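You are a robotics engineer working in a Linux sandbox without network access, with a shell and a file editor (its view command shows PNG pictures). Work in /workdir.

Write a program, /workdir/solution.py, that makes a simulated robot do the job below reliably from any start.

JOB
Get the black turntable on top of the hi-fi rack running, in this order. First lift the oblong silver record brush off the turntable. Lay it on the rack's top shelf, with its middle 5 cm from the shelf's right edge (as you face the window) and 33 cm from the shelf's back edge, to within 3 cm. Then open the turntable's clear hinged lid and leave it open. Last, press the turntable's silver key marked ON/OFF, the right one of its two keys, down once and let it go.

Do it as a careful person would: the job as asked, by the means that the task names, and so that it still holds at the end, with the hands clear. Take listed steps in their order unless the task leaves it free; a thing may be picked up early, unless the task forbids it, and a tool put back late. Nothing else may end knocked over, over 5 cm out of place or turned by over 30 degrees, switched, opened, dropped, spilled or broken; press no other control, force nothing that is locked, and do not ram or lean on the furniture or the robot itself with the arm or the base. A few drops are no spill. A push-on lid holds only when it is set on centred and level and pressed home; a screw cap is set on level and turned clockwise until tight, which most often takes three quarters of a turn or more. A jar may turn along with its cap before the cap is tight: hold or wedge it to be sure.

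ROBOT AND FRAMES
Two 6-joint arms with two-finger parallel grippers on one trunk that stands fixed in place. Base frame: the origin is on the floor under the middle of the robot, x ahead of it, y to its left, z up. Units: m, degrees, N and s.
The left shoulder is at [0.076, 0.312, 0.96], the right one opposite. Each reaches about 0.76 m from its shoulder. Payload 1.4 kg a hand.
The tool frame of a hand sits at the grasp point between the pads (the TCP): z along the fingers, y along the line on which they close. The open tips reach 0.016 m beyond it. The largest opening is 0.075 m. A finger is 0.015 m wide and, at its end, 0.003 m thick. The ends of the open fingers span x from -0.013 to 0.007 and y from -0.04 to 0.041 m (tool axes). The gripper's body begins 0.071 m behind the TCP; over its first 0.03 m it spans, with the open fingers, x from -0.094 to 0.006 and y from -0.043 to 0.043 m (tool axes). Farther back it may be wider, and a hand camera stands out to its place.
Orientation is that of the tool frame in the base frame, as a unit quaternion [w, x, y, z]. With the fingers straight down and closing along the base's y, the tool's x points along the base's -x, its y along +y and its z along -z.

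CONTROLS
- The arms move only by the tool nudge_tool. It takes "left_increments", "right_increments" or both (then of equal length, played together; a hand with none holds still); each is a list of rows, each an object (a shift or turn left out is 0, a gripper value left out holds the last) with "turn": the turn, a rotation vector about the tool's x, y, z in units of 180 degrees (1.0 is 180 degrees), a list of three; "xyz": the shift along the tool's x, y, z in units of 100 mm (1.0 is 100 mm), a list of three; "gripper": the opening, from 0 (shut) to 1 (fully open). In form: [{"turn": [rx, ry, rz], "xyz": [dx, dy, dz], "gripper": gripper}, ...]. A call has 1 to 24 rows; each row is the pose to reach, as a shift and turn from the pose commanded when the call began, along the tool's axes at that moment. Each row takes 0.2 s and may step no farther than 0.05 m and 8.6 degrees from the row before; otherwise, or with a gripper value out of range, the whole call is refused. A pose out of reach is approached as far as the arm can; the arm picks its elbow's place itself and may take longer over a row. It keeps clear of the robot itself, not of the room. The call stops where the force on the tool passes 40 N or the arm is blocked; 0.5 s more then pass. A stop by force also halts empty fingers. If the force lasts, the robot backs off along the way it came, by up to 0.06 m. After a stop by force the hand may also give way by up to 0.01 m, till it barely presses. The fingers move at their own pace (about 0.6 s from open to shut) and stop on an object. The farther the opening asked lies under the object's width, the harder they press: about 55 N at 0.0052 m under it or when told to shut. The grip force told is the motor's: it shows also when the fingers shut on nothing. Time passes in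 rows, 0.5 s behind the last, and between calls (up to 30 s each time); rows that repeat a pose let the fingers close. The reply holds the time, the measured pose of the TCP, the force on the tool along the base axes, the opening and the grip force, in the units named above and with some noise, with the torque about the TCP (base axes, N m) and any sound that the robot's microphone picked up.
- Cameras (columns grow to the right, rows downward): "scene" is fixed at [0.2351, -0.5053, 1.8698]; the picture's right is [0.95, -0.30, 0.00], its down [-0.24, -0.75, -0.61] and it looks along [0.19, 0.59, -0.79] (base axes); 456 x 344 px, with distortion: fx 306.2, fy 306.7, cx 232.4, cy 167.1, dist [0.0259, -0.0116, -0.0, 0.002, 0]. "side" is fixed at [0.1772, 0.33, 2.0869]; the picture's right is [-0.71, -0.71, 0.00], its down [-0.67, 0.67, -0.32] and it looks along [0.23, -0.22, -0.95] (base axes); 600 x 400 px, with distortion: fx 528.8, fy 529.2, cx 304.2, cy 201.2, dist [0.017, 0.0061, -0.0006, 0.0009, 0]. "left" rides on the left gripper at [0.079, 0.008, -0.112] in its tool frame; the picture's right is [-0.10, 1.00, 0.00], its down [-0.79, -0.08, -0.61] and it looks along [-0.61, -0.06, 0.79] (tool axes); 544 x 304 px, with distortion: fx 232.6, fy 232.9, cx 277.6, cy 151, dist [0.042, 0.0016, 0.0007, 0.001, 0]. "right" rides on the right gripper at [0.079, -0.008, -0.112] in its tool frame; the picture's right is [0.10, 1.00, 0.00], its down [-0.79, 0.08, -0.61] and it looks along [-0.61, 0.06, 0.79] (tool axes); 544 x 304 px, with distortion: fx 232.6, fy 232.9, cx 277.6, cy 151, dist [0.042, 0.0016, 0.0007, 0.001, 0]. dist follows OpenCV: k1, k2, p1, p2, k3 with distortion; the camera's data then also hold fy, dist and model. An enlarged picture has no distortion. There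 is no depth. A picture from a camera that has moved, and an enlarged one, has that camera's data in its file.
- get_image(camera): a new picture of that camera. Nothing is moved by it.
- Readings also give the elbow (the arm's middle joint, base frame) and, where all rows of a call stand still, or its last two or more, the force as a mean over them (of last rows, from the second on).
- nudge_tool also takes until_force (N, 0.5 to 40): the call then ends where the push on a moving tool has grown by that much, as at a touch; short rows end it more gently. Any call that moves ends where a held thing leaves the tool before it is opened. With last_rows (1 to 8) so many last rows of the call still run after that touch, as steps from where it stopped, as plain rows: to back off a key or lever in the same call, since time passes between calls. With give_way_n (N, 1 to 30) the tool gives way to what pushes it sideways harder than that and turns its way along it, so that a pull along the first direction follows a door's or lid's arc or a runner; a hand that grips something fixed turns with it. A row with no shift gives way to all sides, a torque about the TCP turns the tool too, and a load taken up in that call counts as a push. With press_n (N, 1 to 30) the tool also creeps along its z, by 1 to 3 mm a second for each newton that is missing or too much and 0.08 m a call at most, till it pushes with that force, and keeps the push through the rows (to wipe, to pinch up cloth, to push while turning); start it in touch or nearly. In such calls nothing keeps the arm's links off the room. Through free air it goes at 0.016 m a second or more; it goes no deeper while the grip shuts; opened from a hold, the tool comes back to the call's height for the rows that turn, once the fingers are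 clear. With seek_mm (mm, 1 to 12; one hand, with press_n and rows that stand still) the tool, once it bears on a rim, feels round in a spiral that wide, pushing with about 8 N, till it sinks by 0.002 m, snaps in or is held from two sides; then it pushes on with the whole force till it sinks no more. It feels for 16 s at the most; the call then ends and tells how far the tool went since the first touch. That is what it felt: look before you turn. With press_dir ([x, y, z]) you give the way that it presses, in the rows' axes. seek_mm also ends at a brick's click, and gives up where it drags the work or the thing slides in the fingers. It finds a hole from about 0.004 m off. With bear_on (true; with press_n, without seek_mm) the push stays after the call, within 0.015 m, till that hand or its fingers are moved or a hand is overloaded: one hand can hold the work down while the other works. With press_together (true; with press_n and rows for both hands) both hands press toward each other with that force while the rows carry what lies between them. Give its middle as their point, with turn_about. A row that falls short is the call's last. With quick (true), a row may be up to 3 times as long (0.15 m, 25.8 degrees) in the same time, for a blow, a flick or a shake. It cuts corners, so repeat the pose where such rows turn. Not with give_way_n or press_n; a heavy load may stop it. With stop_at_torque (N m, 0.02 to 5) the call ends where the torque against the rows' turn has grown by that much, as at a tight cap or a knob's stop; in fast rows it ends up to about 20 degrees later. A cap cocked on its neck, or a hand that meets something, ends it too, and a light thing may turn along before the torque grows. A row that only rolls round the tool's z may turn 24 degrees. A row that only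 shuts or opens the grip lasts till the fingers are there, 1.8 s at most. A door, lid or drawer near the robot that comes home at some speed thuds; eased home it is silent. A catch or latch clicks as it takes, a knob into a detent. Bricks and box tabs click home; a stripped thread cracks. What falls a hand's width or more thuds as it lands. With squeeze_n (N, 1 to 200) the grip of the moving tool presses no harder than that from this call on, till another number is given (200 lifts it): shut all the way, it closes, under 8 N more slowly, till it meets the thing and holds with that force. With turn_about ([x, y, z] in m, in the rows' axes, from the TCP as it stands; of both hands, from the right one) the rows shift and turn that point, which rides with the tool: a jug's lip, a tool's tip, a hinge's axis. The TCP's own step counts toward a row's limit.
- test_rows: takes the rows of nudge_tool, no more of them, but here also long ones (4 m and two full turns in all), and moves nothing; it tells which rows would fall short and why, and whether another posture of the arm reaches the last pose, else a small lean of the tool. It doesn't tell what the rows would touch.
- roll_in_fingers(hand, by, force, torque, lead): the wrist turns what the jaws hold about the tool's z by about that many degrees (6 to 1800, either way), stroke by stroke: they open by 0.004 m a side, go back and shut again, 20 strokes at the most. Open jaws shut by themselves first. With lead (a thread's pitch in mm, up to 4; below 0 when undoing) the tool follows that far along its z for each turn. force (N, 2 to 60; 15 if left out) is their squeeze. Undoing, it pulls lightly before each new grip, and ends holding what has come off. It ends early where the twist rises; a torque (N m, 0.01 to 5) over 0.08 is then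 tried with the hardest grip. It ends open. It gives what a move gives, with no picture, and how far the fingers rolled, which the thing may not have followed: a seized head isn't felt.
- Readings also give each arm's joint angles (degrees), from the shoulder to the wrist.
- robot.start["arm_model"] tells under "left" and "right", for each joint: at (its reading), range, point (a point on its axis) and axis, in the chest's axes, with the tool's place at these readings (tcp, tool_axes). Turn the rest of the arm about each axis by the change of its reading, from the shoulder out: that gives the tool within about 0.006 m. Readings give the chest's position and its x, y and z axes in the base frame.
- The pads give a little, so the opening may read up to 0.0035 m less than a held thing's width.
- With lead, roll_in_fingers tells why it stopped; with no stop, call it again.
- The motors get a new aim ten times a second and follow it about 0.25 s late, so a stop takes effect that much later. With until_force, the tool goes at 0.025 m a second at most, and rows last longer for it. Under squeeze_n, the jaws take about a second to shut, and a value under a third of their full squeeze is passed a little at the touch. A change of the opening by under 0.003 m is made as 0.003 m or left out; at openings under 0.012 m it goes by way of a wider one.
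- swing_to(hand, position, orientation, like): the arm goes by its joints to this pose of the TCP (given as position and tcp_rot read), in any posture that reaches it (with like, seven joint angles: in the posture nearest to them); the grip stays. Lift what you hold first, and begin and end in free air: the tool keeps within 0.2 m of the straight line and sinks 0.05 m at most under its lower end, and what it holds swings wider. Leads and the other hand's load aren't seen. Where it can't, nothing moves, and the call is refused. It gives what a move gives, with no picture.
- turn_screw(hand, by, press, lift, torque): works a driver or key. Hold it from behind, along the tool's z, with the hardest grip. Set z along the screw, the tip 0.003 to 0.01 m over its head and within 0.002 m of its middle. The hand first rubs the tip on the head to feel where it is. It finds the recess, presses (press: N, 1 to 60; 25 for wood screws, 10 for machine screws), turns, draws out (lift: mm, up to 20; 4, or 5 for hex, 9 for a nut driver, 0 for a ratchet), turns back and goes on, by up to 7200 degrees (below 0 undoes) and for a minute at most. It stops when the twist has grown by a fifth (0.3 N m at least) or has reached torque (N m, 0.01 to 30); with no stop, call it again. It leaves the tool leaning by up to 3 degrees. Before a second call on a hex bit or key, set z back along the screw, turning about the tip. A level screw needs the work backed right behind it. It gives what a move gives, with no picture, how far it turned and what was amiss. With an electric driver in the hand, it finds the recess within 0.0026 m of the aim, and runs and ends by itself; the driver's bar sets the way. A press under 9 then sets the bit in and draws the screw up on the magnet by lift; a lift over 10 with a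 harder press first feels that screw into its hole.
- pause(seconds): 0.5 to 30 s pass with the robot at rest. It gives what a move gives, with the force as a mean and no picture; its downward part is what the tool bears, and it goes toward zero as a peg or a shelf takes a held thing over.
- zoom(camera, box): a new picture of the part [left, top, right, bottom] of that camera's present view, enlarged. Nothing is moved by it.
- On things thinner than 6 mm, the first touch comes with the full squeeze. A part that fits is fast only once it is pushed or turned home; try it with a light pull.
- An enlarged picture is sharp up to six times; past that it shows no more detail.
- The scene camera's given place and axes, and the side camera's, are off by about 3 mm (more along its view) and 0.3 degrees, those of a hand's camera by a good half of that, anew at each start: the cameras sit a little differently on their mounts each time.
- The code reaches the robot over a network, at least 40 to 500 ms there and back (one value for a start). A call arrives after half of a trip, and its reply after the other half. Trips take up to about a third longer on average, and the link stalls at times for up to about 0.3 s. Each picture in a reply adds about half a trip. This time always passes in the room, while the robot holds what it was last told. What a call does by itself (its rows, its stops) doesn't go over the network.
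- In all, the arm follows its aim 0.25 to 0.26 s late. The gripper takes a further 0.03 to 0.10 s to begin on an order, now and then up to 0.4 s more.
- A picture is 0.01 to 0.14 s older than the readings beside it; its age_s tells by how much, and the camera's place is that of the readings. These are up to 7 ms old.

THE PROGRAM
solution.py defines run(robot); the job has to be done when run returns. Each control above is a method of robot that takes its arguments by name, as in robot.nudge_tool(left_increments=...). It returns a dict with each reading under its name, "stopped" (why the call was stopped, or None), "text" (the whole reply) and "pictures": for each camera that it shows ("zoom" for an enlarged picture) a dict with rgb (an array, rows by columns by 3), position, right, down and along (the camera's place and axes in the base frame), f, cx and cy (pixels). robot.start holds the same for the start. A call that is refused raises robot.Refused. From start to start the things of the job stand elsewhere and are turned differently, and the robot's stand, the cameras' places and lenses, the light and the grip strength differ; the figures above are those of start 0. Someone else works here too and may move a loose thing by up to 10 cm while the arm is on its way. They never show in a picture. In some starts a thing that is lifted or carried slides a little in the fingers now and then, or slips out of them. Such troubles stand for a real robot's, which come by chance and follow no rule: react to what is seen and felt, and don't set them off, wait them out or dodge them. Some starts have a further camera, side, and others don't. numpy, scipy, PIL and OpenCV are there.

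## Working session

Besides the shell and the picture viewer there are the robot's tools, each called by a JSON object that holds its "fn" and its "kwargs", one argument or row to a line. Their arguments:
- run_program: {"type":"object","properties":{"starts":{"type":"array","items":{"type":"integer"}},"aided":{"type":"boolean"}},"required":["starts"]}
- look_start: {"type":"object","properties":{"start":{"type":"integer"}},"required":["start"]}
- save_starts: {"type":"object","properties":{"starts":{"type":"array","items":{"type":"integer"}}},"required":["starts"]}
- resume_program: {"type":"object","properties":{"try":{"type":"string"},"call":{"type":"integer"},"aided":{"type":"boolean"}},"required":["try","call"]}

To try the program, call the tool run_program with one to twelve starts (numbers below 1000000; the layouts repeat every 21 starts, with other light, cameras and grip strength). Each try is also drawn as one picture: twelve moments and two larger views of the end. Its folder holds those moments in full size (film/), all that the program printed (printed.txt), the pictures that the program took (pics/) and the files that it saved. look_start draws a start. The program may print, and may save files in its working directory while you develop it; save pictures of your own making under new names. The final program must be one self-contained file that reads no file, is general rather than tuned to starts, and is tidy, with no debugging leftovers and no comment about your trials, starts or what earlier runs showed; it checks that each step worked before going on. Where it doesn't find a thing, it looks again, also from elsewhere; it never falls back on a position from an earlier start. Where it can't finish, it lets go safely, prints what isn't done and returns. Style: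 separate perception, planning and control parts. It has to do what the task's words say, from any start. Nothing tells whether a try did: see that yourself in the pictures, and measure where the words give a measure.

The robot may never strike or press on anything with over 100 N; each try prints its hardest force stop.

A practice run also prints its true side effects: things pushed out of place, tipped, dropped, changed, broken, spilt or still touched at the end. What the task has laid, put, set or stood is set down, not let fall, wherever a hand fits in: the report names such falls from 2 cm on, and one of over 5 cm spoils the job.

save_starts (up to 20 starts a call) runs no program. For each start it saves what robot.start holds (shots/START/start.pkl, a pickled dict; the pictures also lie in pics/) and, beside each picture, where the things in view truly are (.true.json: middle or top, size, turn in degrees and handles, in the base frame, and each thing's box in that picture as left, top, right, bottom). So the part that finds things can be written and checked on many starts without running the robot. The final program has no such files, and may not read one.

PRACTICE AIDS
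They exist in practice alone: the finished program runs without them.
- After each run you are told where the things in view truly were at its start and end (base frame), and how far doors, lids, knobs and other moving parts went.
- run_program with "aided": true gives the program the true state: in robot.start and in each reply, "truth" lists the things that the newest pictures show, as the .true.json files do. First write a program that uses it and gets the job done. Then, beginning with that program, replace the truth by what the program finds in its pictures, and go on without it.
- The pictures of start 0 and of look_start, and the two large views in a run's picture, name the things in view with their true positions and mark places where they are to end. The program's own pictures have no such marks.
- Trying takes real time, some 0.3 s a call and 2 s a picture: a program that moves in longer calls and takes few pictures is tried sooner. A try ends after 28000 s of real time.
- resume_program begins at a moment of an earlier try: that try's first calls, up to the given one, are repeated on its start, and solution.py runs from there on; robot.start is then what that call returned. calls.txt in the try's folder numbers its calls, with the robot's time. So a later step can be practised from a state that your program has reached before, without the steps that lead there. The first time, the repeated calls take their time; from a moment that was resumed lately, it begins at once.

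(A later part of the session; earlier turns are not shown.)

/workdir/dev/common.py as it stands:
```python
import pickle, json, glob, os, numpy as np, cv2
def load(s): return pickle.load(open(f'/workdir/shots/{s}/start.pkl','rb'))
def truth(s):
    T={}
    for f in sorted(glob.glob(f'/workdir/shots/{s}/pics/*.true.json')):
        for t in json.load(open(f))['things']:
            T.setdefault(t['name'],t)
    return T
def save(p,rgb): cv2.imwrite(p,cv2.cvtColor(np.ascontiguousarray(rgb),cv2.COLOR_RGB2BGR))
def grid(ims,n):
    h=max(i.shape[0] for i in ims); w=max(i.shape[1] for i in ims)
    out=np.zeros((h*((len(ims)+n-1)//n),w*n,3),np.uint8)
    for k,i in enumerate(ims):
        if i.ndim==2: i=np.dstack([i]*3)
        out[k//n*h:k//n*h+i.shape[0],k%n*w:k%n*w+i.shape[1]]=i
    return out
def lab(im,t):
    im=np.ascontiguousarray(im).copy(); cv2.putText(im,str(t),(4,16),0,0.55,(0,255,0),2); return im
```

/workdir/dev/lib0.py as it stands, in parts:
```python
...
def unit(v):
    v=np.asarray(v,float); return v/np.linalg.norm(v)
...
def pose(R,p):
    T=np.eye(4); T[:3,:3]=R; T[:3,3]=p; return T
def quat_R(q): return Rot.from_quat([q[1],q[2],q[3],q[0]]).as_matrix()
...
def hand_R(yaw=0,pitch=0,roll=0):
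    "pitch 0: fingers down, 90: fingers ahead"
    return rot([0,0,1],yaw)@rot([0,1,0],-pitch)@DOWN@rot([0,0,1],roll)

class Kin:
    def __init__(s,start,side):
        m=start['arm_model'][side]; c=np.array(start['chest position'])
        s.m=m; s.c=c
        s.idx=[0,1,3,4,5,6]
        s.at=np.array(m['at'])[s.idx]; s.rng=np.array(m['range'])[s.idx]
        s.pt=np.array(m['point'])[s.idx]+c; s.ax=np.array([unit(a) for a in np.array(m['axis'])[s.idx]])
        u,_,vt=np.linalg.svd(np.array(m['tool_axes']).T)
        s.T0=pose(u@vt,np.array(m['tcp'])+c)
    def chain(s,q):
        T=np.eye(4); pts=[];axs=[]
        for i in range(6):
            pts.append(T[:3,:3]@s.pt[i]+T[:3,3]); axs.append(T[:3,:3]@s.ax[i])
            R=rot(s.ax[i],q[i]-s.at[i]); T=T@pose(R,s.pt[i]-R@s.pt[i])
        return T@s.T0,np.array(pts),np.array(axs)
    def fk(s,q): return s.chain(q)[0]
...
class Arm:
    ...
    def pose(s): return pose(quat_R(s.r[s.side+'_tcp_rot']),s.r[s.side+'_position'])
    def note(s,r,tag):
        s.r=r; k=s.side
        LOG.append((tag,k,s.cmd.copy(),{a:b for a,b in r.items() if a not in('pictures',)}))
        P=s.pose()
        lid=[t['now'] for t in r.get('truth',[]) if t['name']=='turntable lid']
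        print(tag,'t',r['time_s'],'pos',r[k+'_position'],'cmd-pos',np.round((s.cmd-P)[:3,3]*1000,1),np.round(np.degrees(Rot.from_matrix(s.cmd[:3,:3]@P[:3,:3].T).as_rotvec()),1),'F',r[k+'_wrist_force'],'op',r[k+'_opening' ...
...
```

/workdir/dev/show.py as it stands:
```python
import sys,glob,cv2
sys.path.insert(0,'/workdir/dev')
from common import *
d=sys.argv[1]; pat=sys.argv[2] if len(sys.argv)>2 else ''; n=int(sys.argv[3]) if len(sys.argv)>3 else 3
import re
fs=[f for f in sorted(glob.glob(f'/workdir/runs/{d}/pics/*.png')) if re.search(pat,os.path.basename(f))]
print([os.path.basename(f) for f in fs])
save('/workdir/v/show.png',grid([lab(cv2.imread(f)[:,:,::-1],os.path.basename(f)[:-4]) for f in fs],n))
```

View /workdir/v/show.png

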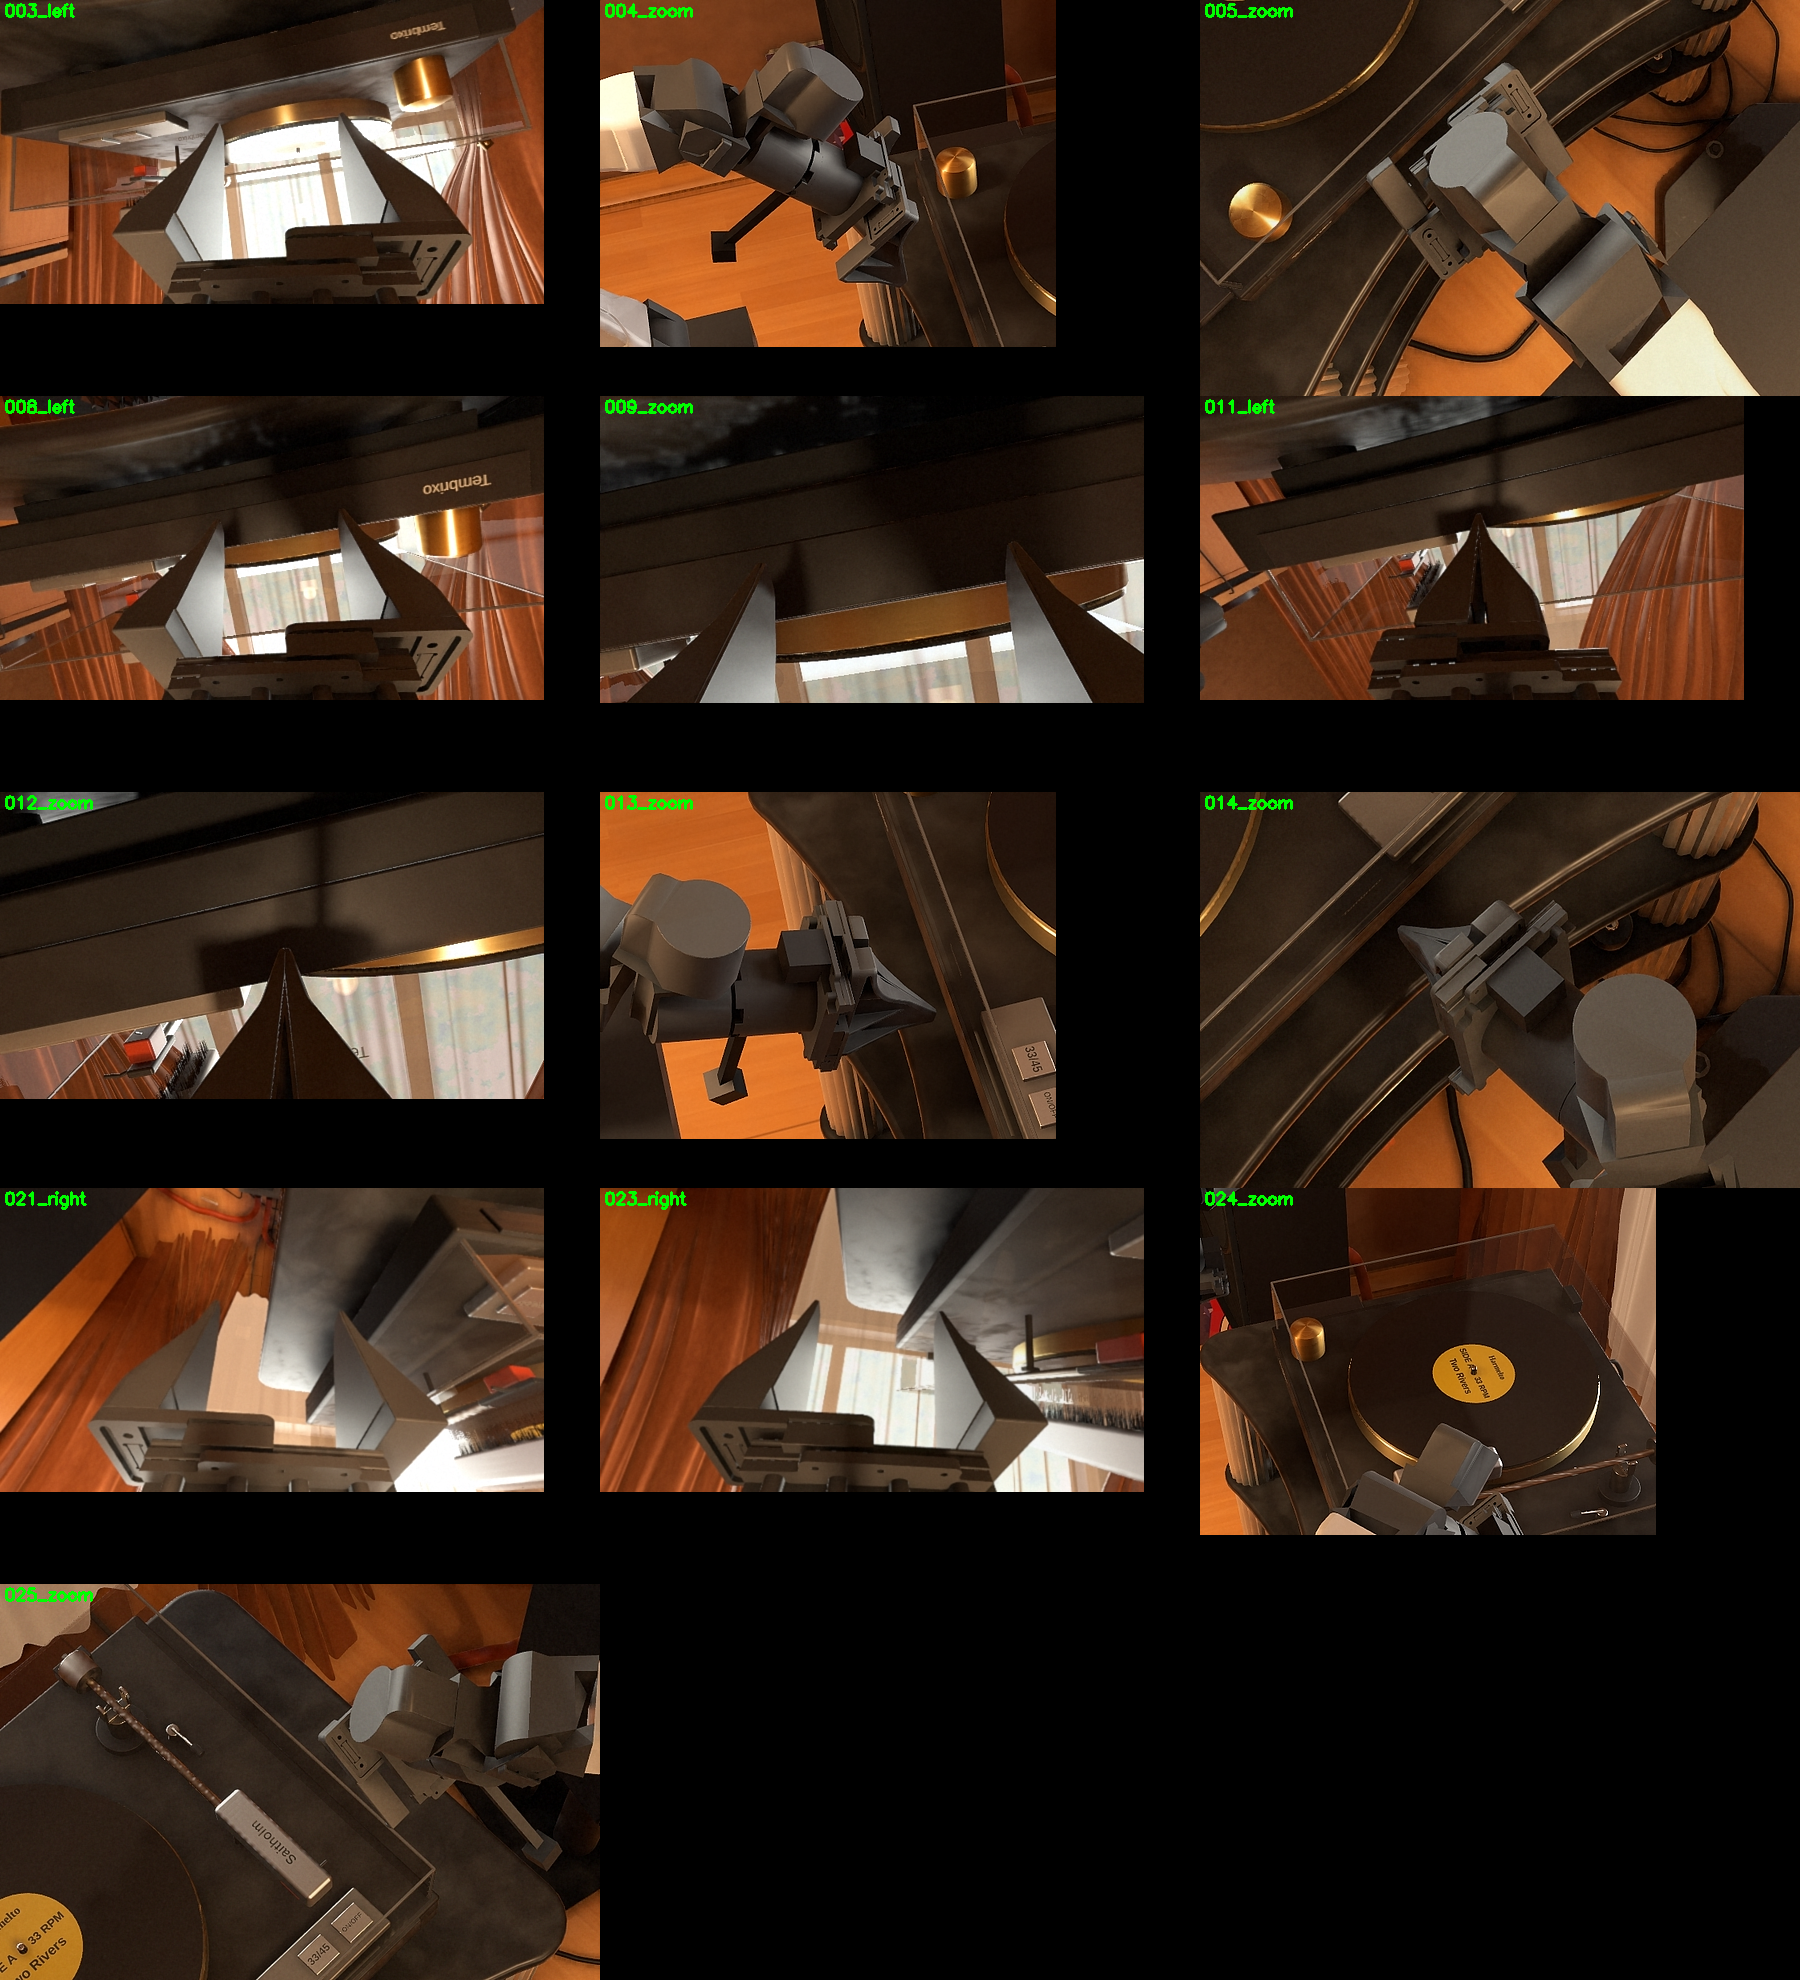

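```bash
cd /workdir; ls runs/004_start0; cat >> dev/common.py <<'E'
def pic_file(f):
    p=json.load(open(f[:-4]+'.json')); p={k:(np.array(v) if isinstance(v,list) else v) for k,v in p.items()}
    p['rgb']=cv2.imread(f)[:,:,::-1].copy(); return p
def deck_T(T):
    l=T['turntable lid']; a=np.array(l['axis']); a=a/np.linalg.norm(a); u=np.array([a[1],-a[0],0])
    M=np.eye(4); M[:3,0]=u; M[:3,1]=a; M[:2,3]=T['record']['centre'][:2]; return M
def project(p,P):
    d=np.asarray(P)-p['position']; z=d@p['along']; x=d@p['right']/z; y=d@p['down']/z
    if 'dist' in p:
        k1,k2,p1,p2,k3=p['dist']; r=x*x+y*y; g=1+k1*r+k2*r*r+k3*r**3
        x,y=x*g+2*p1*x*y+p2*(r+2*x*x),y*g+p1*(r+2*y*y)+2*p2*x*y
    return np.stack([p['cx']+p['f']*x,p['cy']+p.get('fy',p['f'])*y],-1)
def rectify(p,M,z,u0,u1,v0,v1,res):
    U,V=np.meshgrid(np.arange(u1,u0,-res),np.arange(v1,v0,-res),indexing='ij')
    P=np.stack([U,V,np.full_like(U,z)],-1)@M[:3,:3].T+M[:3,3]
    q=project(p,P).astype(np.float32)
    return cv2.remap(p['rgb'],q[...,0],q[...,1],cv2.INTER_LINEAR)
def ticks(im,u0,u1,v0,v1,res,step=0.05):
    im=im.copy()
    for u in np.arange(np.ceil(u0/step)*step,u1,step):
        r=int(round((u1-u)/res)); cv2.line(im,(0,r),(12,r),(0,255,0),1); cv2.putText(im,'%.0f'%(u*1000),(14,r+4),0,0.4,(0,255,0),1)
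        for v in np.arange(np.ceil(v0/step)*step,v1,step): im[min(r,im.shape[0]-1),min(int(round((v1-v)/res)),im.shape[1]-1)]=(0,255,0)
    for v in np.arange(np.ceil(v0/step)*step,v1,step):
        c=int(round((v1-v)/res)); cv2.line(im,(c,0),(c,10),(0,255,0),1); cv2.putText(im,'%.0f'%(v*1000),(c-12,22),0,0.4,(0,255,0),1)
    return im
def gam(im,g=0.6): return (255*(im/255.)**g).astype(np.uint8)
E
cd dev; python3 -c "
from common import *
np.set_printoptions(precision=3,suppress=True)
rel={}
for s in range(40):
    T=truth(s);M=np.linalg.inv(deck_T(T))
    for n,t in T.items():
        rel.setdefault(n,[]).append((M@np.r_[t['centre'],1])[:3]); 
        rel.setdefault('~'+n,t)
for n,v in rel.items():
    if n[0]!='~':
        v=np.array(v); t=rel['~'+n]; print(n,len(v),v.min(0),v.max(0),t.get('size'),t.get('foot_top_z'))
ims=[]
for z in (0.886,0.966,1.044):
    acc=[]
    for s in range(40):
        S=load(s);M=deck_T(truth(s))
        acc.append(rectify(S['pictures']['side'],M,z,-0.35,0.3,-0.45,0.35,0.001))
    acc=np.array(acc,float); acc[acc.sum(-1)==0]=np.nan
    ims.append(ticks(gam(np.nan_to_num(np.nanmedian(acc,0))),-0.35,0.3,-0.45,0.35,0.001))
save('../v/a.png',grid(ims,2))
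"
```

```text
calls.txt
film
film.png
log.pkl
pics
printed.txt
solution.pyTraceback (most recent call last):
  File "<string>", line 6, in <module>
    T=truth(s);M=np.linalg.inv(deck_T(T))
                               ~~~~~~^^^
  File "/workdir/dev/common.py", line 24, in deck_T
    M=np.eye(4); M[:3,0]=u; M[:3,1]=a; M[:2,3]=T['record']['centre'][:2]; return M
                                               ~^^^^^^^^^^
KeyError: 'record'
```

View /workdir/v/a.png

```text
The path /workdir/v/a.png does not exist. Please provide a valid path.
```

```bash
cd /workdir/dev; python3 - <<'E'
import re
s=open('common.py').read()
s=s.replace("M[:2,3]=T['record']['centre'][:2]; return M","M[:2,3]=(np.array(l['pivot'])-0.182*u+0.05*a)[:2]; return M")
open('common.py','w').write(s)
E
python3 -W ignore -c "
from common import *
np.set_printoptions(precision=3,suppress=True)
rel={}
for s in range(40):
    T=truth(s);M=np.linalg.inv(deck_T(T))
    for n,t in T.items():
        rel.setdefault(n,[]).append((M@np.r_[t['centre'],1])[:3]); 
        rel.setdefault('~'+n,t)
for n,v in rel.items():
    if n[0]!='~':
        v=np.array(v); t=rel['~'+n]; print(n,len(v),v.min(0),v.max(0),t.get('size'),t.get('foot_top_z'))
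ims=[]
for z in (0.886,0.966,1.044):
    acc=[]
    for s in range(40):
        S=load(s);M=deck_T(truth(s))
        acc.append(rectify(S['pictures']['side'],M,z,-0.35,0.3,-0.45,0.35,0.001))
    acc=np.array(acc,np.float32); acc[acc.sum(-1)==0]=np.nan
    ims.append(ticks(gam(np.nan_to_num(np.nanmedian(acc,0))),-0.35,0.3,-0.45,0.35,0.001))
save('../v/a.png',grid(ims,2))
"
```

```text
carbon record brush 40 [-0.131 -0.264  1.062] [-0.012 -0.033  1.062] [0.11, 0.028, 0.036] [1.044, 1.08]
turntable lid 40 [-0.019 -0.05   1.028] [-0.019 -0.05   1.028] None None
black turntable start key 40 [-0.175 -0.215  0.98 ] [-0.175 -0.215  0.98 ] None None
brass weight 40 [-0.176  0.132  0.986] [-0.175  0.132  0.986] [0.043, 0.043, 0.04] [0.966, 1.006]
fir cone 38 [-0.139 -0.783  0.967] [-0.139 -0.782  0.967] [0.115, 0.047, 0.047] [0.944, 0.991]
stylus box lid 39 [-0.131  0.233  0.916] [-0.131  0.234  0.916] None None
stylus box 39 [-0.13   0.233  0.899] [-0.13   0.234  0.899] [0.074, 0.12, 0.026] [0.886, 0.912]
right speaker grille 36 [-0.217 -0.853  0.639] [-0.217 -0.853  0.639] [0.322, 0.606, 0.015] [0.336, 0.942]
black turntable speed key 40 [-0.175 -0.175  0.98 ] [-0.175 -0.175  0.98 ] None None
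red ornament 40 [-0.191 -0.303  0.649] [-0.19  -0.302  0.649] [0.04, 0.04, 0.043] [0.628, 0.671]
right loudspeaker 36 [-0.099 -0.878  0.638] [-0.099 -0.878  0.638] [0.324, 0.612, 0.225] [0.332, 0.944]
record 20 [-0.     0.     0.995] [-0.     0.     0.995] [0.302, 0.302, 0.002] [0.994, 0.996]
black turntable platter 20 [-0.     0.     0.981] [-0.     0.     0.981] None None
disc player power key 36 [-0.192  0.131  0.675] [-0.192  0.131  0.675] None None
disc player next key 34 [-0.192 -0.238  0.701] [-0.192 -0.238  0.701] None None
disc tray 12 [-0.099  0.071  0.726] [-0.099  0.071  0.726] None None
disc player back key 16 [-0.192 -0.202  0.701] [-0.192 -0.202  0.701] None None
disc player stop key 18 [-0.192 -0.162  0.701] [-0.192 -0.161  0.701] None None
black turntable cue lever 15 [ 0.042 -0.23   0.985] [ 0.042 -0.23   0.985] None None
black turntable arm tube 4 [ 0.096 -0.2    1.022] [ 0.096 -0.2    1.022] None None
black turntable tonearm 4 [ 0.103 -0.2    1.016] [ 0.103 -0.2    1.016] None None
disc player pause key 4 [-0.193 -0.124  0.701] [-0.193 -0.124  0.701] None None
disc player open key 4 [-0.192 -0.034  0.701] [-0.192 -0.034  0.701] None None
disc player play key 4 [-0.192 -0.083  0.701] [-0.192 -0.083  0.701] None None
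```

View /workdir/v/a.png

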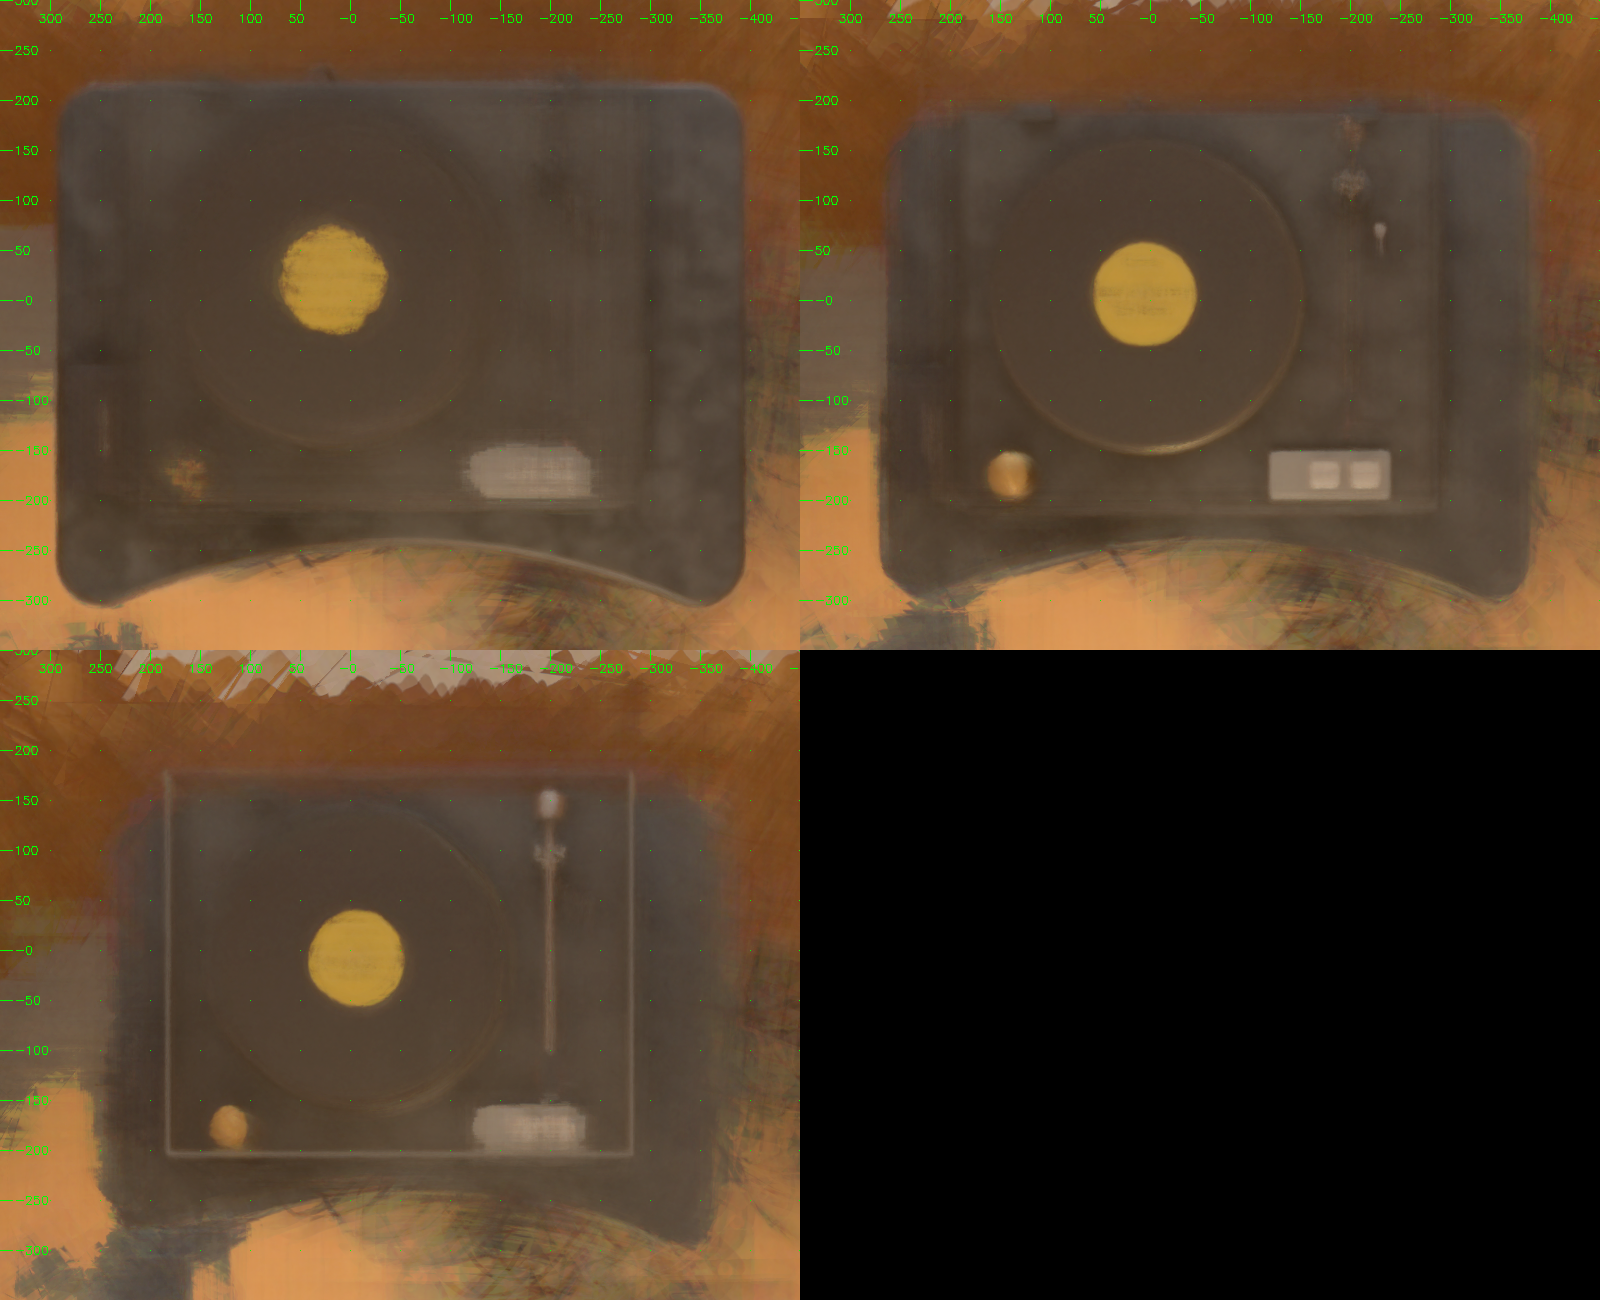

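```bash
cd /workdir/dev
python3 -W ignore - <<'E'
from common import *
from lib0 import *
L=pickle.load(open('../runs/004_start0/log.pkl','rb'))
for t in L[-1][3]['truth']:
    if 'turntable' in t['name']: print(t)
def box(lo,hi):
    c=np.array([[x,y,z] for x in (lo[0],hi[0]) for y in (lo[1],hi[1]) for z in (lo[2],hi[2])])
    return [(c[i],c[j]) for i in range(8) for j in range(i) if bin(i^j).count('1')==1]
def draw(f,tag,side,k=0):
    p=pic_file(f'../runs/004_start0/pics/{f}.png'); r=[l for l in L if l[0]==tag][k][3]
    T=pose(quat_R(r[side+'_tcp_rot']),r[side+'_position']); o=r[side+'_opening']/2
    im=cv2.resize(gam(p['rgb'],0.7),None,fx=1.5,fy=1.5)
    sg=1 if side=='left' else -1
    E=box([-.094,-.043,-.101],[.006,.043,-.071])+box([.067,sg*.008-.012,-.124],[.091,sg*.008+.012,-.1])+box([-.074,-.03,-.2],[-.014,.03,-.101])+box([-.145,-.03,-.196],[-.08,.03,-.136])
    for s in (-1,1):
        E+=box([-.013,s*o,0.015],[.007,s*(o+.003),.016])+box([-.075,s*o,-.071],[.006,s*(o+.024),-.061])
    for a,b in E:
        q=project(p,np.array([a,b])@T[:3,:3].T+T[:3,3])*1.5
        cv2.line(im,tuple(q[0].astype(int)),tuple(q[1].astype(int)),(0,255,0),1)
    return im
save('../v/a.png',grid([draw('004_zoom','a','left'),draw('005_zoom','a','left'),draw('013_zoom','c','left'),draw('014_zoom','c','left')],2))
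E
```

```text
{'name': 'turntable lid', 'centre': [0.571, 0.254, 1.028], 'handles': [[0.385, 0.254, 1.034]], 'moves': 'turns', 'axis': [0.0, 1.0, 0.0], 'pivot': [0.772, 0.254, 0.982], 'now': -0.0, 'shut_open': [0.0, 75.0]}
{'name': 'black turntable start key', 'centre': [0.415, 0.089, 0.98], 'handles': [[0.415, 0.089, 0.982]], 'moves': 'slides', 'axis': [0.0, 0.0, -1.0], 'now': -0.0, 'shut_open': [0.0, 0.002]}
{'name': 'black turntable speed key', 'centre': [0.415, 0.129, 0.98], 'handles': [[0.415, 0.129, 0.982]], 'moves': 'slides', 'axis': [0.0, 0.0, -1.0], 'now': -0.0, 'shut_open': [0.0, 0.002]}
{'name': 'black turntable cue lever', 'centre': [0.632, 0.074, 0.985], 'handles': [[0.624, 0.074, 0.986]], 'moves': 'turns', 'axis': [0.0, 1.0, 0.0], 'pivot': [0.658, 0.074, 0.98], 'now': -0.0, 'shut_open': [0.0, 50.0]}
{'name': 'black turntable arm tube', 'centre': [0.686, 0.104, 1.022], 'handles': [[0.458, 0.086, 1.027]], 'moves': 'turns', 'axis': [0.0, 1.0, 0.0], 'pivot': [0.693, 0.104, 1.023], 'now': -0.1, 'shut_open': [0.0, 14.0]}
{'name': 'black turntable tonearm', 'centre': [0.693, 0.104, 1.016], 'handles': [[0.47, 0.104, 1.029]], 'moves': 'turns', 'axis': [0.0, 0.0, -1.0], 'pivot': [0.693, 0.104, 1.023], 'now': 0.0, 'shut_open': [0.0, 51.0]}
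{'name': 'black turntable', 'centre': [0.577, 0.254, 0.952], 'size': [0.48, 0.398, 0.133], 'yaw': -90.0, 'tilt': 0, 'foot_top_z': [0.886, 1.019]}
{'name': 'black turntable platter', 'centre': [0.59, 0.304, 0.981], 'moves': 'turns', 'axis': [0.0, 0.0, -1.0], 'pivot': [0.59, 0.304, 0.969], 'now': -0.0, 'shut_open': [0.0, 360.0]}
```

View /workdir/v/a.png

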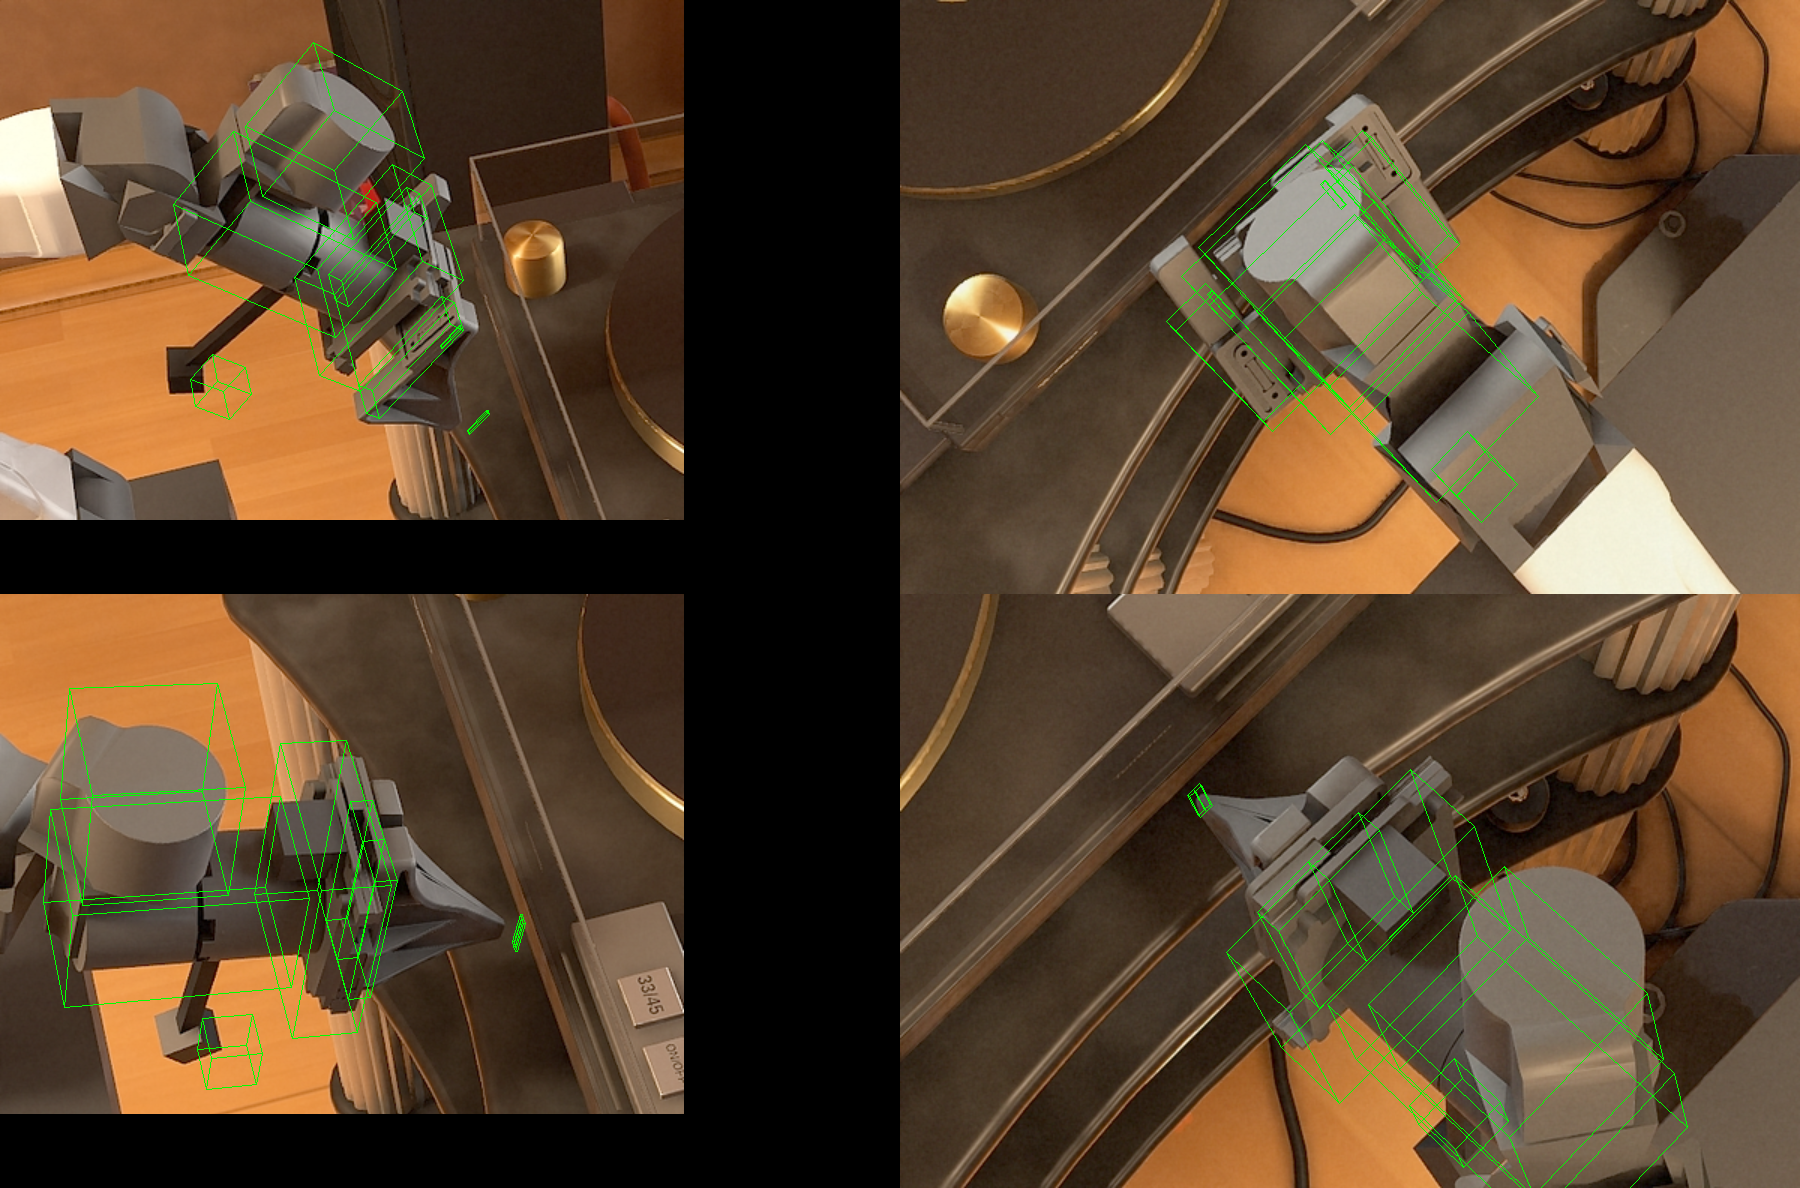

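```bash
cd /workdir/dev; cat >> lib0.py <<'E'

class Geo:
    def __init__(s,start,side):
        K=Kin(start,side); T,p,a=K.chain([0,0,0,0,90,0])
        s.K=K; s.base=p[0]; s.sign=np.sign(a[0][2]); s.rng=K.rng
        s.sh=np.array([p[1][0]-p[0][0],p[1][2]]); s.l1=p[2][2]-p[1][2]
        f=p[3]-p[2]; s.l2=np.hypot(f[0],f[2]); s.bend=np.arctan2(f[0],f[2]); s.l3=p[4][2]-p[3][2]
        s.off=T[:3,3]-np.array([p[3][0],p[3][1],p[4][2]])
    def ik(s,T):
        T=np.asarray(T).reshape(-1,4,4); R=T[:,:3,:3]
        W=T[:,:3,3]-R@s.off; d=W[:,:2]-s.base[:2]; a=np.arctan2(d[:,1],d[:,0])
        e=(Rot.from_euler('z',-a[:,None])*Rot.from_matrix(R)).as_euler('YXZ')
        phi=(e[:,0]+np.pi/2)%(2*np.pi)-np.pi/2
        r=np.hypot(*d.T)-s.l3*np.sin(phi)-s.sh[0]; h=W[:,2]-s.l3*np.cos(phi)-s.sh[1]
        D=np.hypot(r,h)
        el=np.arccos(np.clip((D*D-s.l1**2-s.l2**2)/(2*s.l1*s.l2),-1,1))
        q2=np.arctan2(r,h)-np.arctan2(s.l2*np.sin(el),s.l1+s.l2*np.cos(el)); q4=el-s.bend
        q=np.degrees(np.stack([s.sign*a,q2,q4,phi-q2-q4,np.pi/2+s.sign*e[:,1],s.sign*e[:,2]],1))
        margin=np.minimum(q-s.rng[:,0],s.rng[:,1]-q).min(1)
        return q,margin,s.l1+s.l2-D
def deck_from_truth(tr):
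    l=[t for t in tr if t['name']=='turntable lid'][0]; a=unit(l['axis']); u=np.array([a[1],-a[0],0])
    M=np.eye(4); M[:3,0]=u; M[:3,1]=a; M[:2,3]=(np.array(l['pivot'])-0.182*u+0.05*a)[:2]; return M
def thing(r,n):
    x=[t for t in r['truth'] if t['name']==n]; return x[0] if x else None
E
python3 - <<'E'
from common import *
from lib0 import *
np.set_printoptions(precision=3,suppress=True,linewidth=150)
S=load(0)
for side in ('left','right'):
    G=Geo(S,side); print(G.off,G.l1,G.l2,G.l3)
    for q in ([20,10,100,40,110,30],[-30,50,30,-20,60,-70]):
        print(G.ik(G.K.fk(q)))
for s in range(21):
    S=load(s);T=truth(s);M=deck_T(T);b=(np.linalg.inv(M)@np.r_[T['carbon record brush']['centre'],1])[:3]
    out=[]
    for side in ('left','right'):
        G=Geo(S,side); ok=[]
        for p in range(10,70,5):
            Ts=[M@pose(hand_R(0,p),x) for x in ([b[0]-.01,b[1],1.068],[b[0]-.01,b[1],1.10],[-0.13,-0.35,1.10],[-0.13,-0.35,0.91])]
            q,m,sl=G.ik(Ts)
            if m.min()>3 and sl.min()>0.005: ok.append(p)
        out.append(ok)
    print(s,b[:2],out)
E
```

```text
[0.044 0.    0.166] 0.2639681774081293 0.25224737557256444 0.07401491983394037
(array([[ 20.003,   9.982, 100.021,  39.994, 110.01 ,  30.004]]), array([48.006]), array([0.139]))
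(array([[-30.003,  49.976,  30.035, -20.015,  60.006, -70.005]]), array([28.035]), array([0.005]))
[ 0.044 -0.     0.166] 0.2640373825664968 0.2522590908387707 0.07394491441027529
(array([[ 20.   ,  10.001,  99.992,  40.012, 109.998,  29.998]]), array([47.988]), array([0.139]))
(array([[-29.99 ,  49.998,  30.009, -20.001,  60.006, -70.004]]), array([28.009]), array([0.005]))
0 [-0.105 -0.196] [[55, 60, 65], []]
1 [-0.043 -0.213] [[55, 60, 65], []]
2 [-0.012 -0.123] [[], []]
3 [-0.131 -0.264] [[], [50, 55, 60, 65]]
4 [-0.109 -0.214] [[55, 60, 65], [65]]
5 [-0.082 -0.169] [[55, 60, 65], []]
6 [-0.077 -0.143] [[], []]
7 [-0.064 -0.196] [[], []]
8 [-0.114 -0.096] [[], []]
9 [-0.034 -0.11 ] [[], []]
10 [-0.082 -0.18 ] [[], []]
11 [-0.029 -0.256] [[55, 60, 65], [65]]
12 [-0.057 -0.128] [[55, 60, 65], []]
13 [-0.108 -0.033] [[55, 60, 65], []]
14 [-0.125 -0.256] [[], [55, 60, 65]]
15 [-0.131 -0.211] [[55, 60, 65], [65]]
16 [-0.126 -0.102] [[], []]
17 [-0.077 -0.251] [[55, 60, 65], [60, 65]]
18 [-0.086 -0.219] [[55, 60, 65], [65]]
19 [-0.065 -0.204] [[], []]
20 [-0.029 -0.177] [[], []]
```

```bash
cd /workdir/dev; python3 - <<'E'
from common import *
from lib0 import *
np.set_printoptions(precision=3,suppress=True,linewidth=150)
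def minp(G,M,pts,yaw=0):
    for p in range(10,90,1):
        q,m,sl=G.ik([M@pose(hand_R(yaw,p),x) for x in pts])
        if m.min()>2 and sl.min()>0.004: return p
    return None
for s in range(21):
    S=load(s);T=truth(s);M=deck_T(T);b=(np.linalg.inv(M)@np.r_[T['carbon record brush']['centre'],1])[:3]
    print(s,b[:2],[[minp(Geo(S,side),M,[[b[0]-d,b[1],z]]) for d,z in ((0,1.07),(0,1.095),(.03,1.07),(.03,1.095))] for side in ('left','right')])
for s in (0,2,8):
    S=load(s);M=deck_T(truth(s))
    for side in ('left','right'):
        G=Geo(S,side)
        print(s,side,'base',(np.linalg.inv(M)@np.r_[G.base,1])[:2])
        for x in ([-0.13,-0.35,0.91],[-0.13,-0.35,1.0],[-0.13,-0.35,1.095],[-0.17,-0.32,1.095],[-0.17,-0.24,1.095],[-0.175,-0.215,1.0],[-0.175,-0.215,1.05]):
            print('    ',x,[minp(G,M,[x],y) for y in (-30,-15,0,15,30,45)])
E
```

```text
0 [-0.105 -0.196] [[28, 33, 25, 30], [62, 66, 59, 63]]
1 [-0.043 -0.213] [[41, 45, 36, 40], [67, 71, 63, 67]]
2 [-0.012 -0.123] [[52, 56, 47, 50], [None, None, 85, 89]]
3 [-0.131 -0.264] [[48, 52, 43, 48], [45, 49, 40, 45]]
4 [-0.109 -0.214] [[30, 34, 26, 31], [58, 62, 55, 59]]
5 [-0.082 -0.169] [[30, 35, 26, 30], [71, 74, 67, 71]]
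6 [-0.077 -0.143] [[42, 46, 37, 41], [74, 77, 69, 73]]
7 [-0.064 -0.196] [[50, 53, 45, 49], [66, 69, 61, 65]]
8 [-0.114 -0.096] [[62, 65, 56, 59], [71, 76, 75, 80]]
9 [-0.034 -0.11 ] [[47, 51, 42, 46], [None, None, 84, 87]]
10 [-0.082 -0.18 ] [[45, 49, 40, 44], [66, 69, 61, 65]]
11 [-0.029 -0.256] [[48, 52, 43, 47], [62, 65, 57, 61]]
12 [-0.057 -0.128] [[32, 36, 26, 31], [84, 88, 80, 83]]
13 [-0.108 -0.033] [[21, 26, 18, 23], [None, None, None, None]]
14 [-0.125 -0.256] [[47, 52, 43, 47], [47, 51, 42, 47]]
15 [-0.131 -0.211] [[26, 31, 23, 28], [56, 60, 53, 57]]
16 [-0.126 -0.102] [[59, 62, 53, 57], [70, 75, 75, 81]]
17 [-0.077 -0.251] [[40, 44, 34, 39], [55, 59, 51, 56]]
18 [-0.086 -0.219] [[34, 39, 29, 34], [60, 64, 56, 61]]
19 [-0.065 -0.204] [[50, 54, 45, 49], [64, 68, 60, 63]]
20 [-0.029 -0.177] [[54, 57, 48, 52], [75, 79, 70, 73]]
0 left base [-0.53  -0.004]
     [-0.13, -0.35, 0.91] [19, 20, 21, 25, 38, None]
     [-0.13, -0.35, 1.0] [29, 31, 34, 43, 71, None]
     [-0.13, -0.35, 1.095] [43, 46, 51, 63, None, None]
     [-0.17, -0.32, 1.095] [34, 36, 41, 51, None, None]
     [-0.17, -0.24, 1.095] [26, 27, 30, 36, 53, None]
     [-0.175, -0.215, 1.0] [10, 10, 10, 10, 11, 20]
     [-0.175, -0.215, 1.05] [17, 17, 18, 22, 29, None]
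0 right base [-0.53  -0.604]
     [-0.13, -0.35, 0.91] [10, 10, 10, 10, 10, 10]
     [-0.13, -0.35, 1.0] [29, 22, 19, 18, 17, 17]
     [-0.13, -0.35, 1.095] [58, 43, 37, 34, 33, 33]
     [-0.17, -0.32, 1.095] [73, 44, 36, 32, 30, 30]
     [-0.17, -0.24, 1.095] [None, 65, 50, 44, 41, 40]
     [-0.175, -0.215, 1.0] [None, 50, 37, 32, 29, 28]
     [-0.175, -0.215, 1.05] [None, 62, 46, 40, 36, 35]
2 left base [-0.58   0.046]
     [-0.13, -0.35, 0.91] [35, 37, 42, 55, 86, None]
     [-0.13, -0.35, 1.0] [44, 47, 53, 67, None, None]
     [-0.13, -0.35, 1.095] [56, 60, 67, 79, None, None]
     [-0.17, -0.32, 1.095] [47, 50, 56, 69, None, None]
     [-0.17, -0.24, 1.095] [38, 39, 43, 51, 69, None]
     [-0.175, -0.215, 1.0] [19, 19, 21, 24, 32, None]
     [-0.175, -0.215, 1.05] [27, 27, 30, 34, 47, None]
2 right base [-0.58  -0.554]
     [-0.13, -0.35, 0.91] [11, 11, 11, 11, 11, 11]
     [-0.13, -0.35, 1.0] [30, 25, 23, 22, 22, 22]
     [-0.13, -0.35, 1.095] [53, 43, 39, 37, 37, 38]
     [-0.17, -0.32, 1.095] [54, 41, 36, 33, 33, 33]
     [-0.17, -0.24, 1.095] [79, 57, 47, 43, 41, 41]
     [-0.175, -0.215, 1.0] [67, 42, 34, 30, 29, 29]
     [-0.175, -0.215, 1.05] [81, 53, 43, 38, 36, 36]
8 left base [-0.76  -0.149]
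     [-0.13, -0.35, 0.91] [49, 49, 50, 56, 67, 87]
     [-0.13, -0.35, 1.0] [57, 56, 58, 64, 75, None]
     [-0.13, -0.35, 1.095] [69, 68, 70, 76, 86, None]
     [-0.17, -0.32, 1.095] [59, 58, 60, 64, 73, 86]
     [-0.17, -0.24, 1.095] [57, 55, 55, 58, 65, 76]
     [-0.175, -0.215, 1.0] [43, 41, 41, 43, 48, 58]
     [-0.175, -0.215, 1.05] [50, 47, 47, 49, 55, 65]
8 right base [-0.335 -0.573]
     [-0.13, -0.35, 0.91] [10, 10, 10, 10, 10, 10]
     [-0.13, -0.35, 1.0] [10, 10, 10, 10, 10, 10]
     [-0.13, -0.35, 1.095] [None, 48, 26, 21, 19, 18]
     [-0.17, -0.32, 1.095] [None, None, 34, 24, 20, 18]
     [-0.17, -0.24, 1.095] [None, None, 48, 30, 25, 22]
     [-0.175, -0.215, 1.0] [None, 14, 10, 10, 10, 10]
     [-0.175, -0.215, 1.05] [None, None, 31, 20, 17, 15]
```

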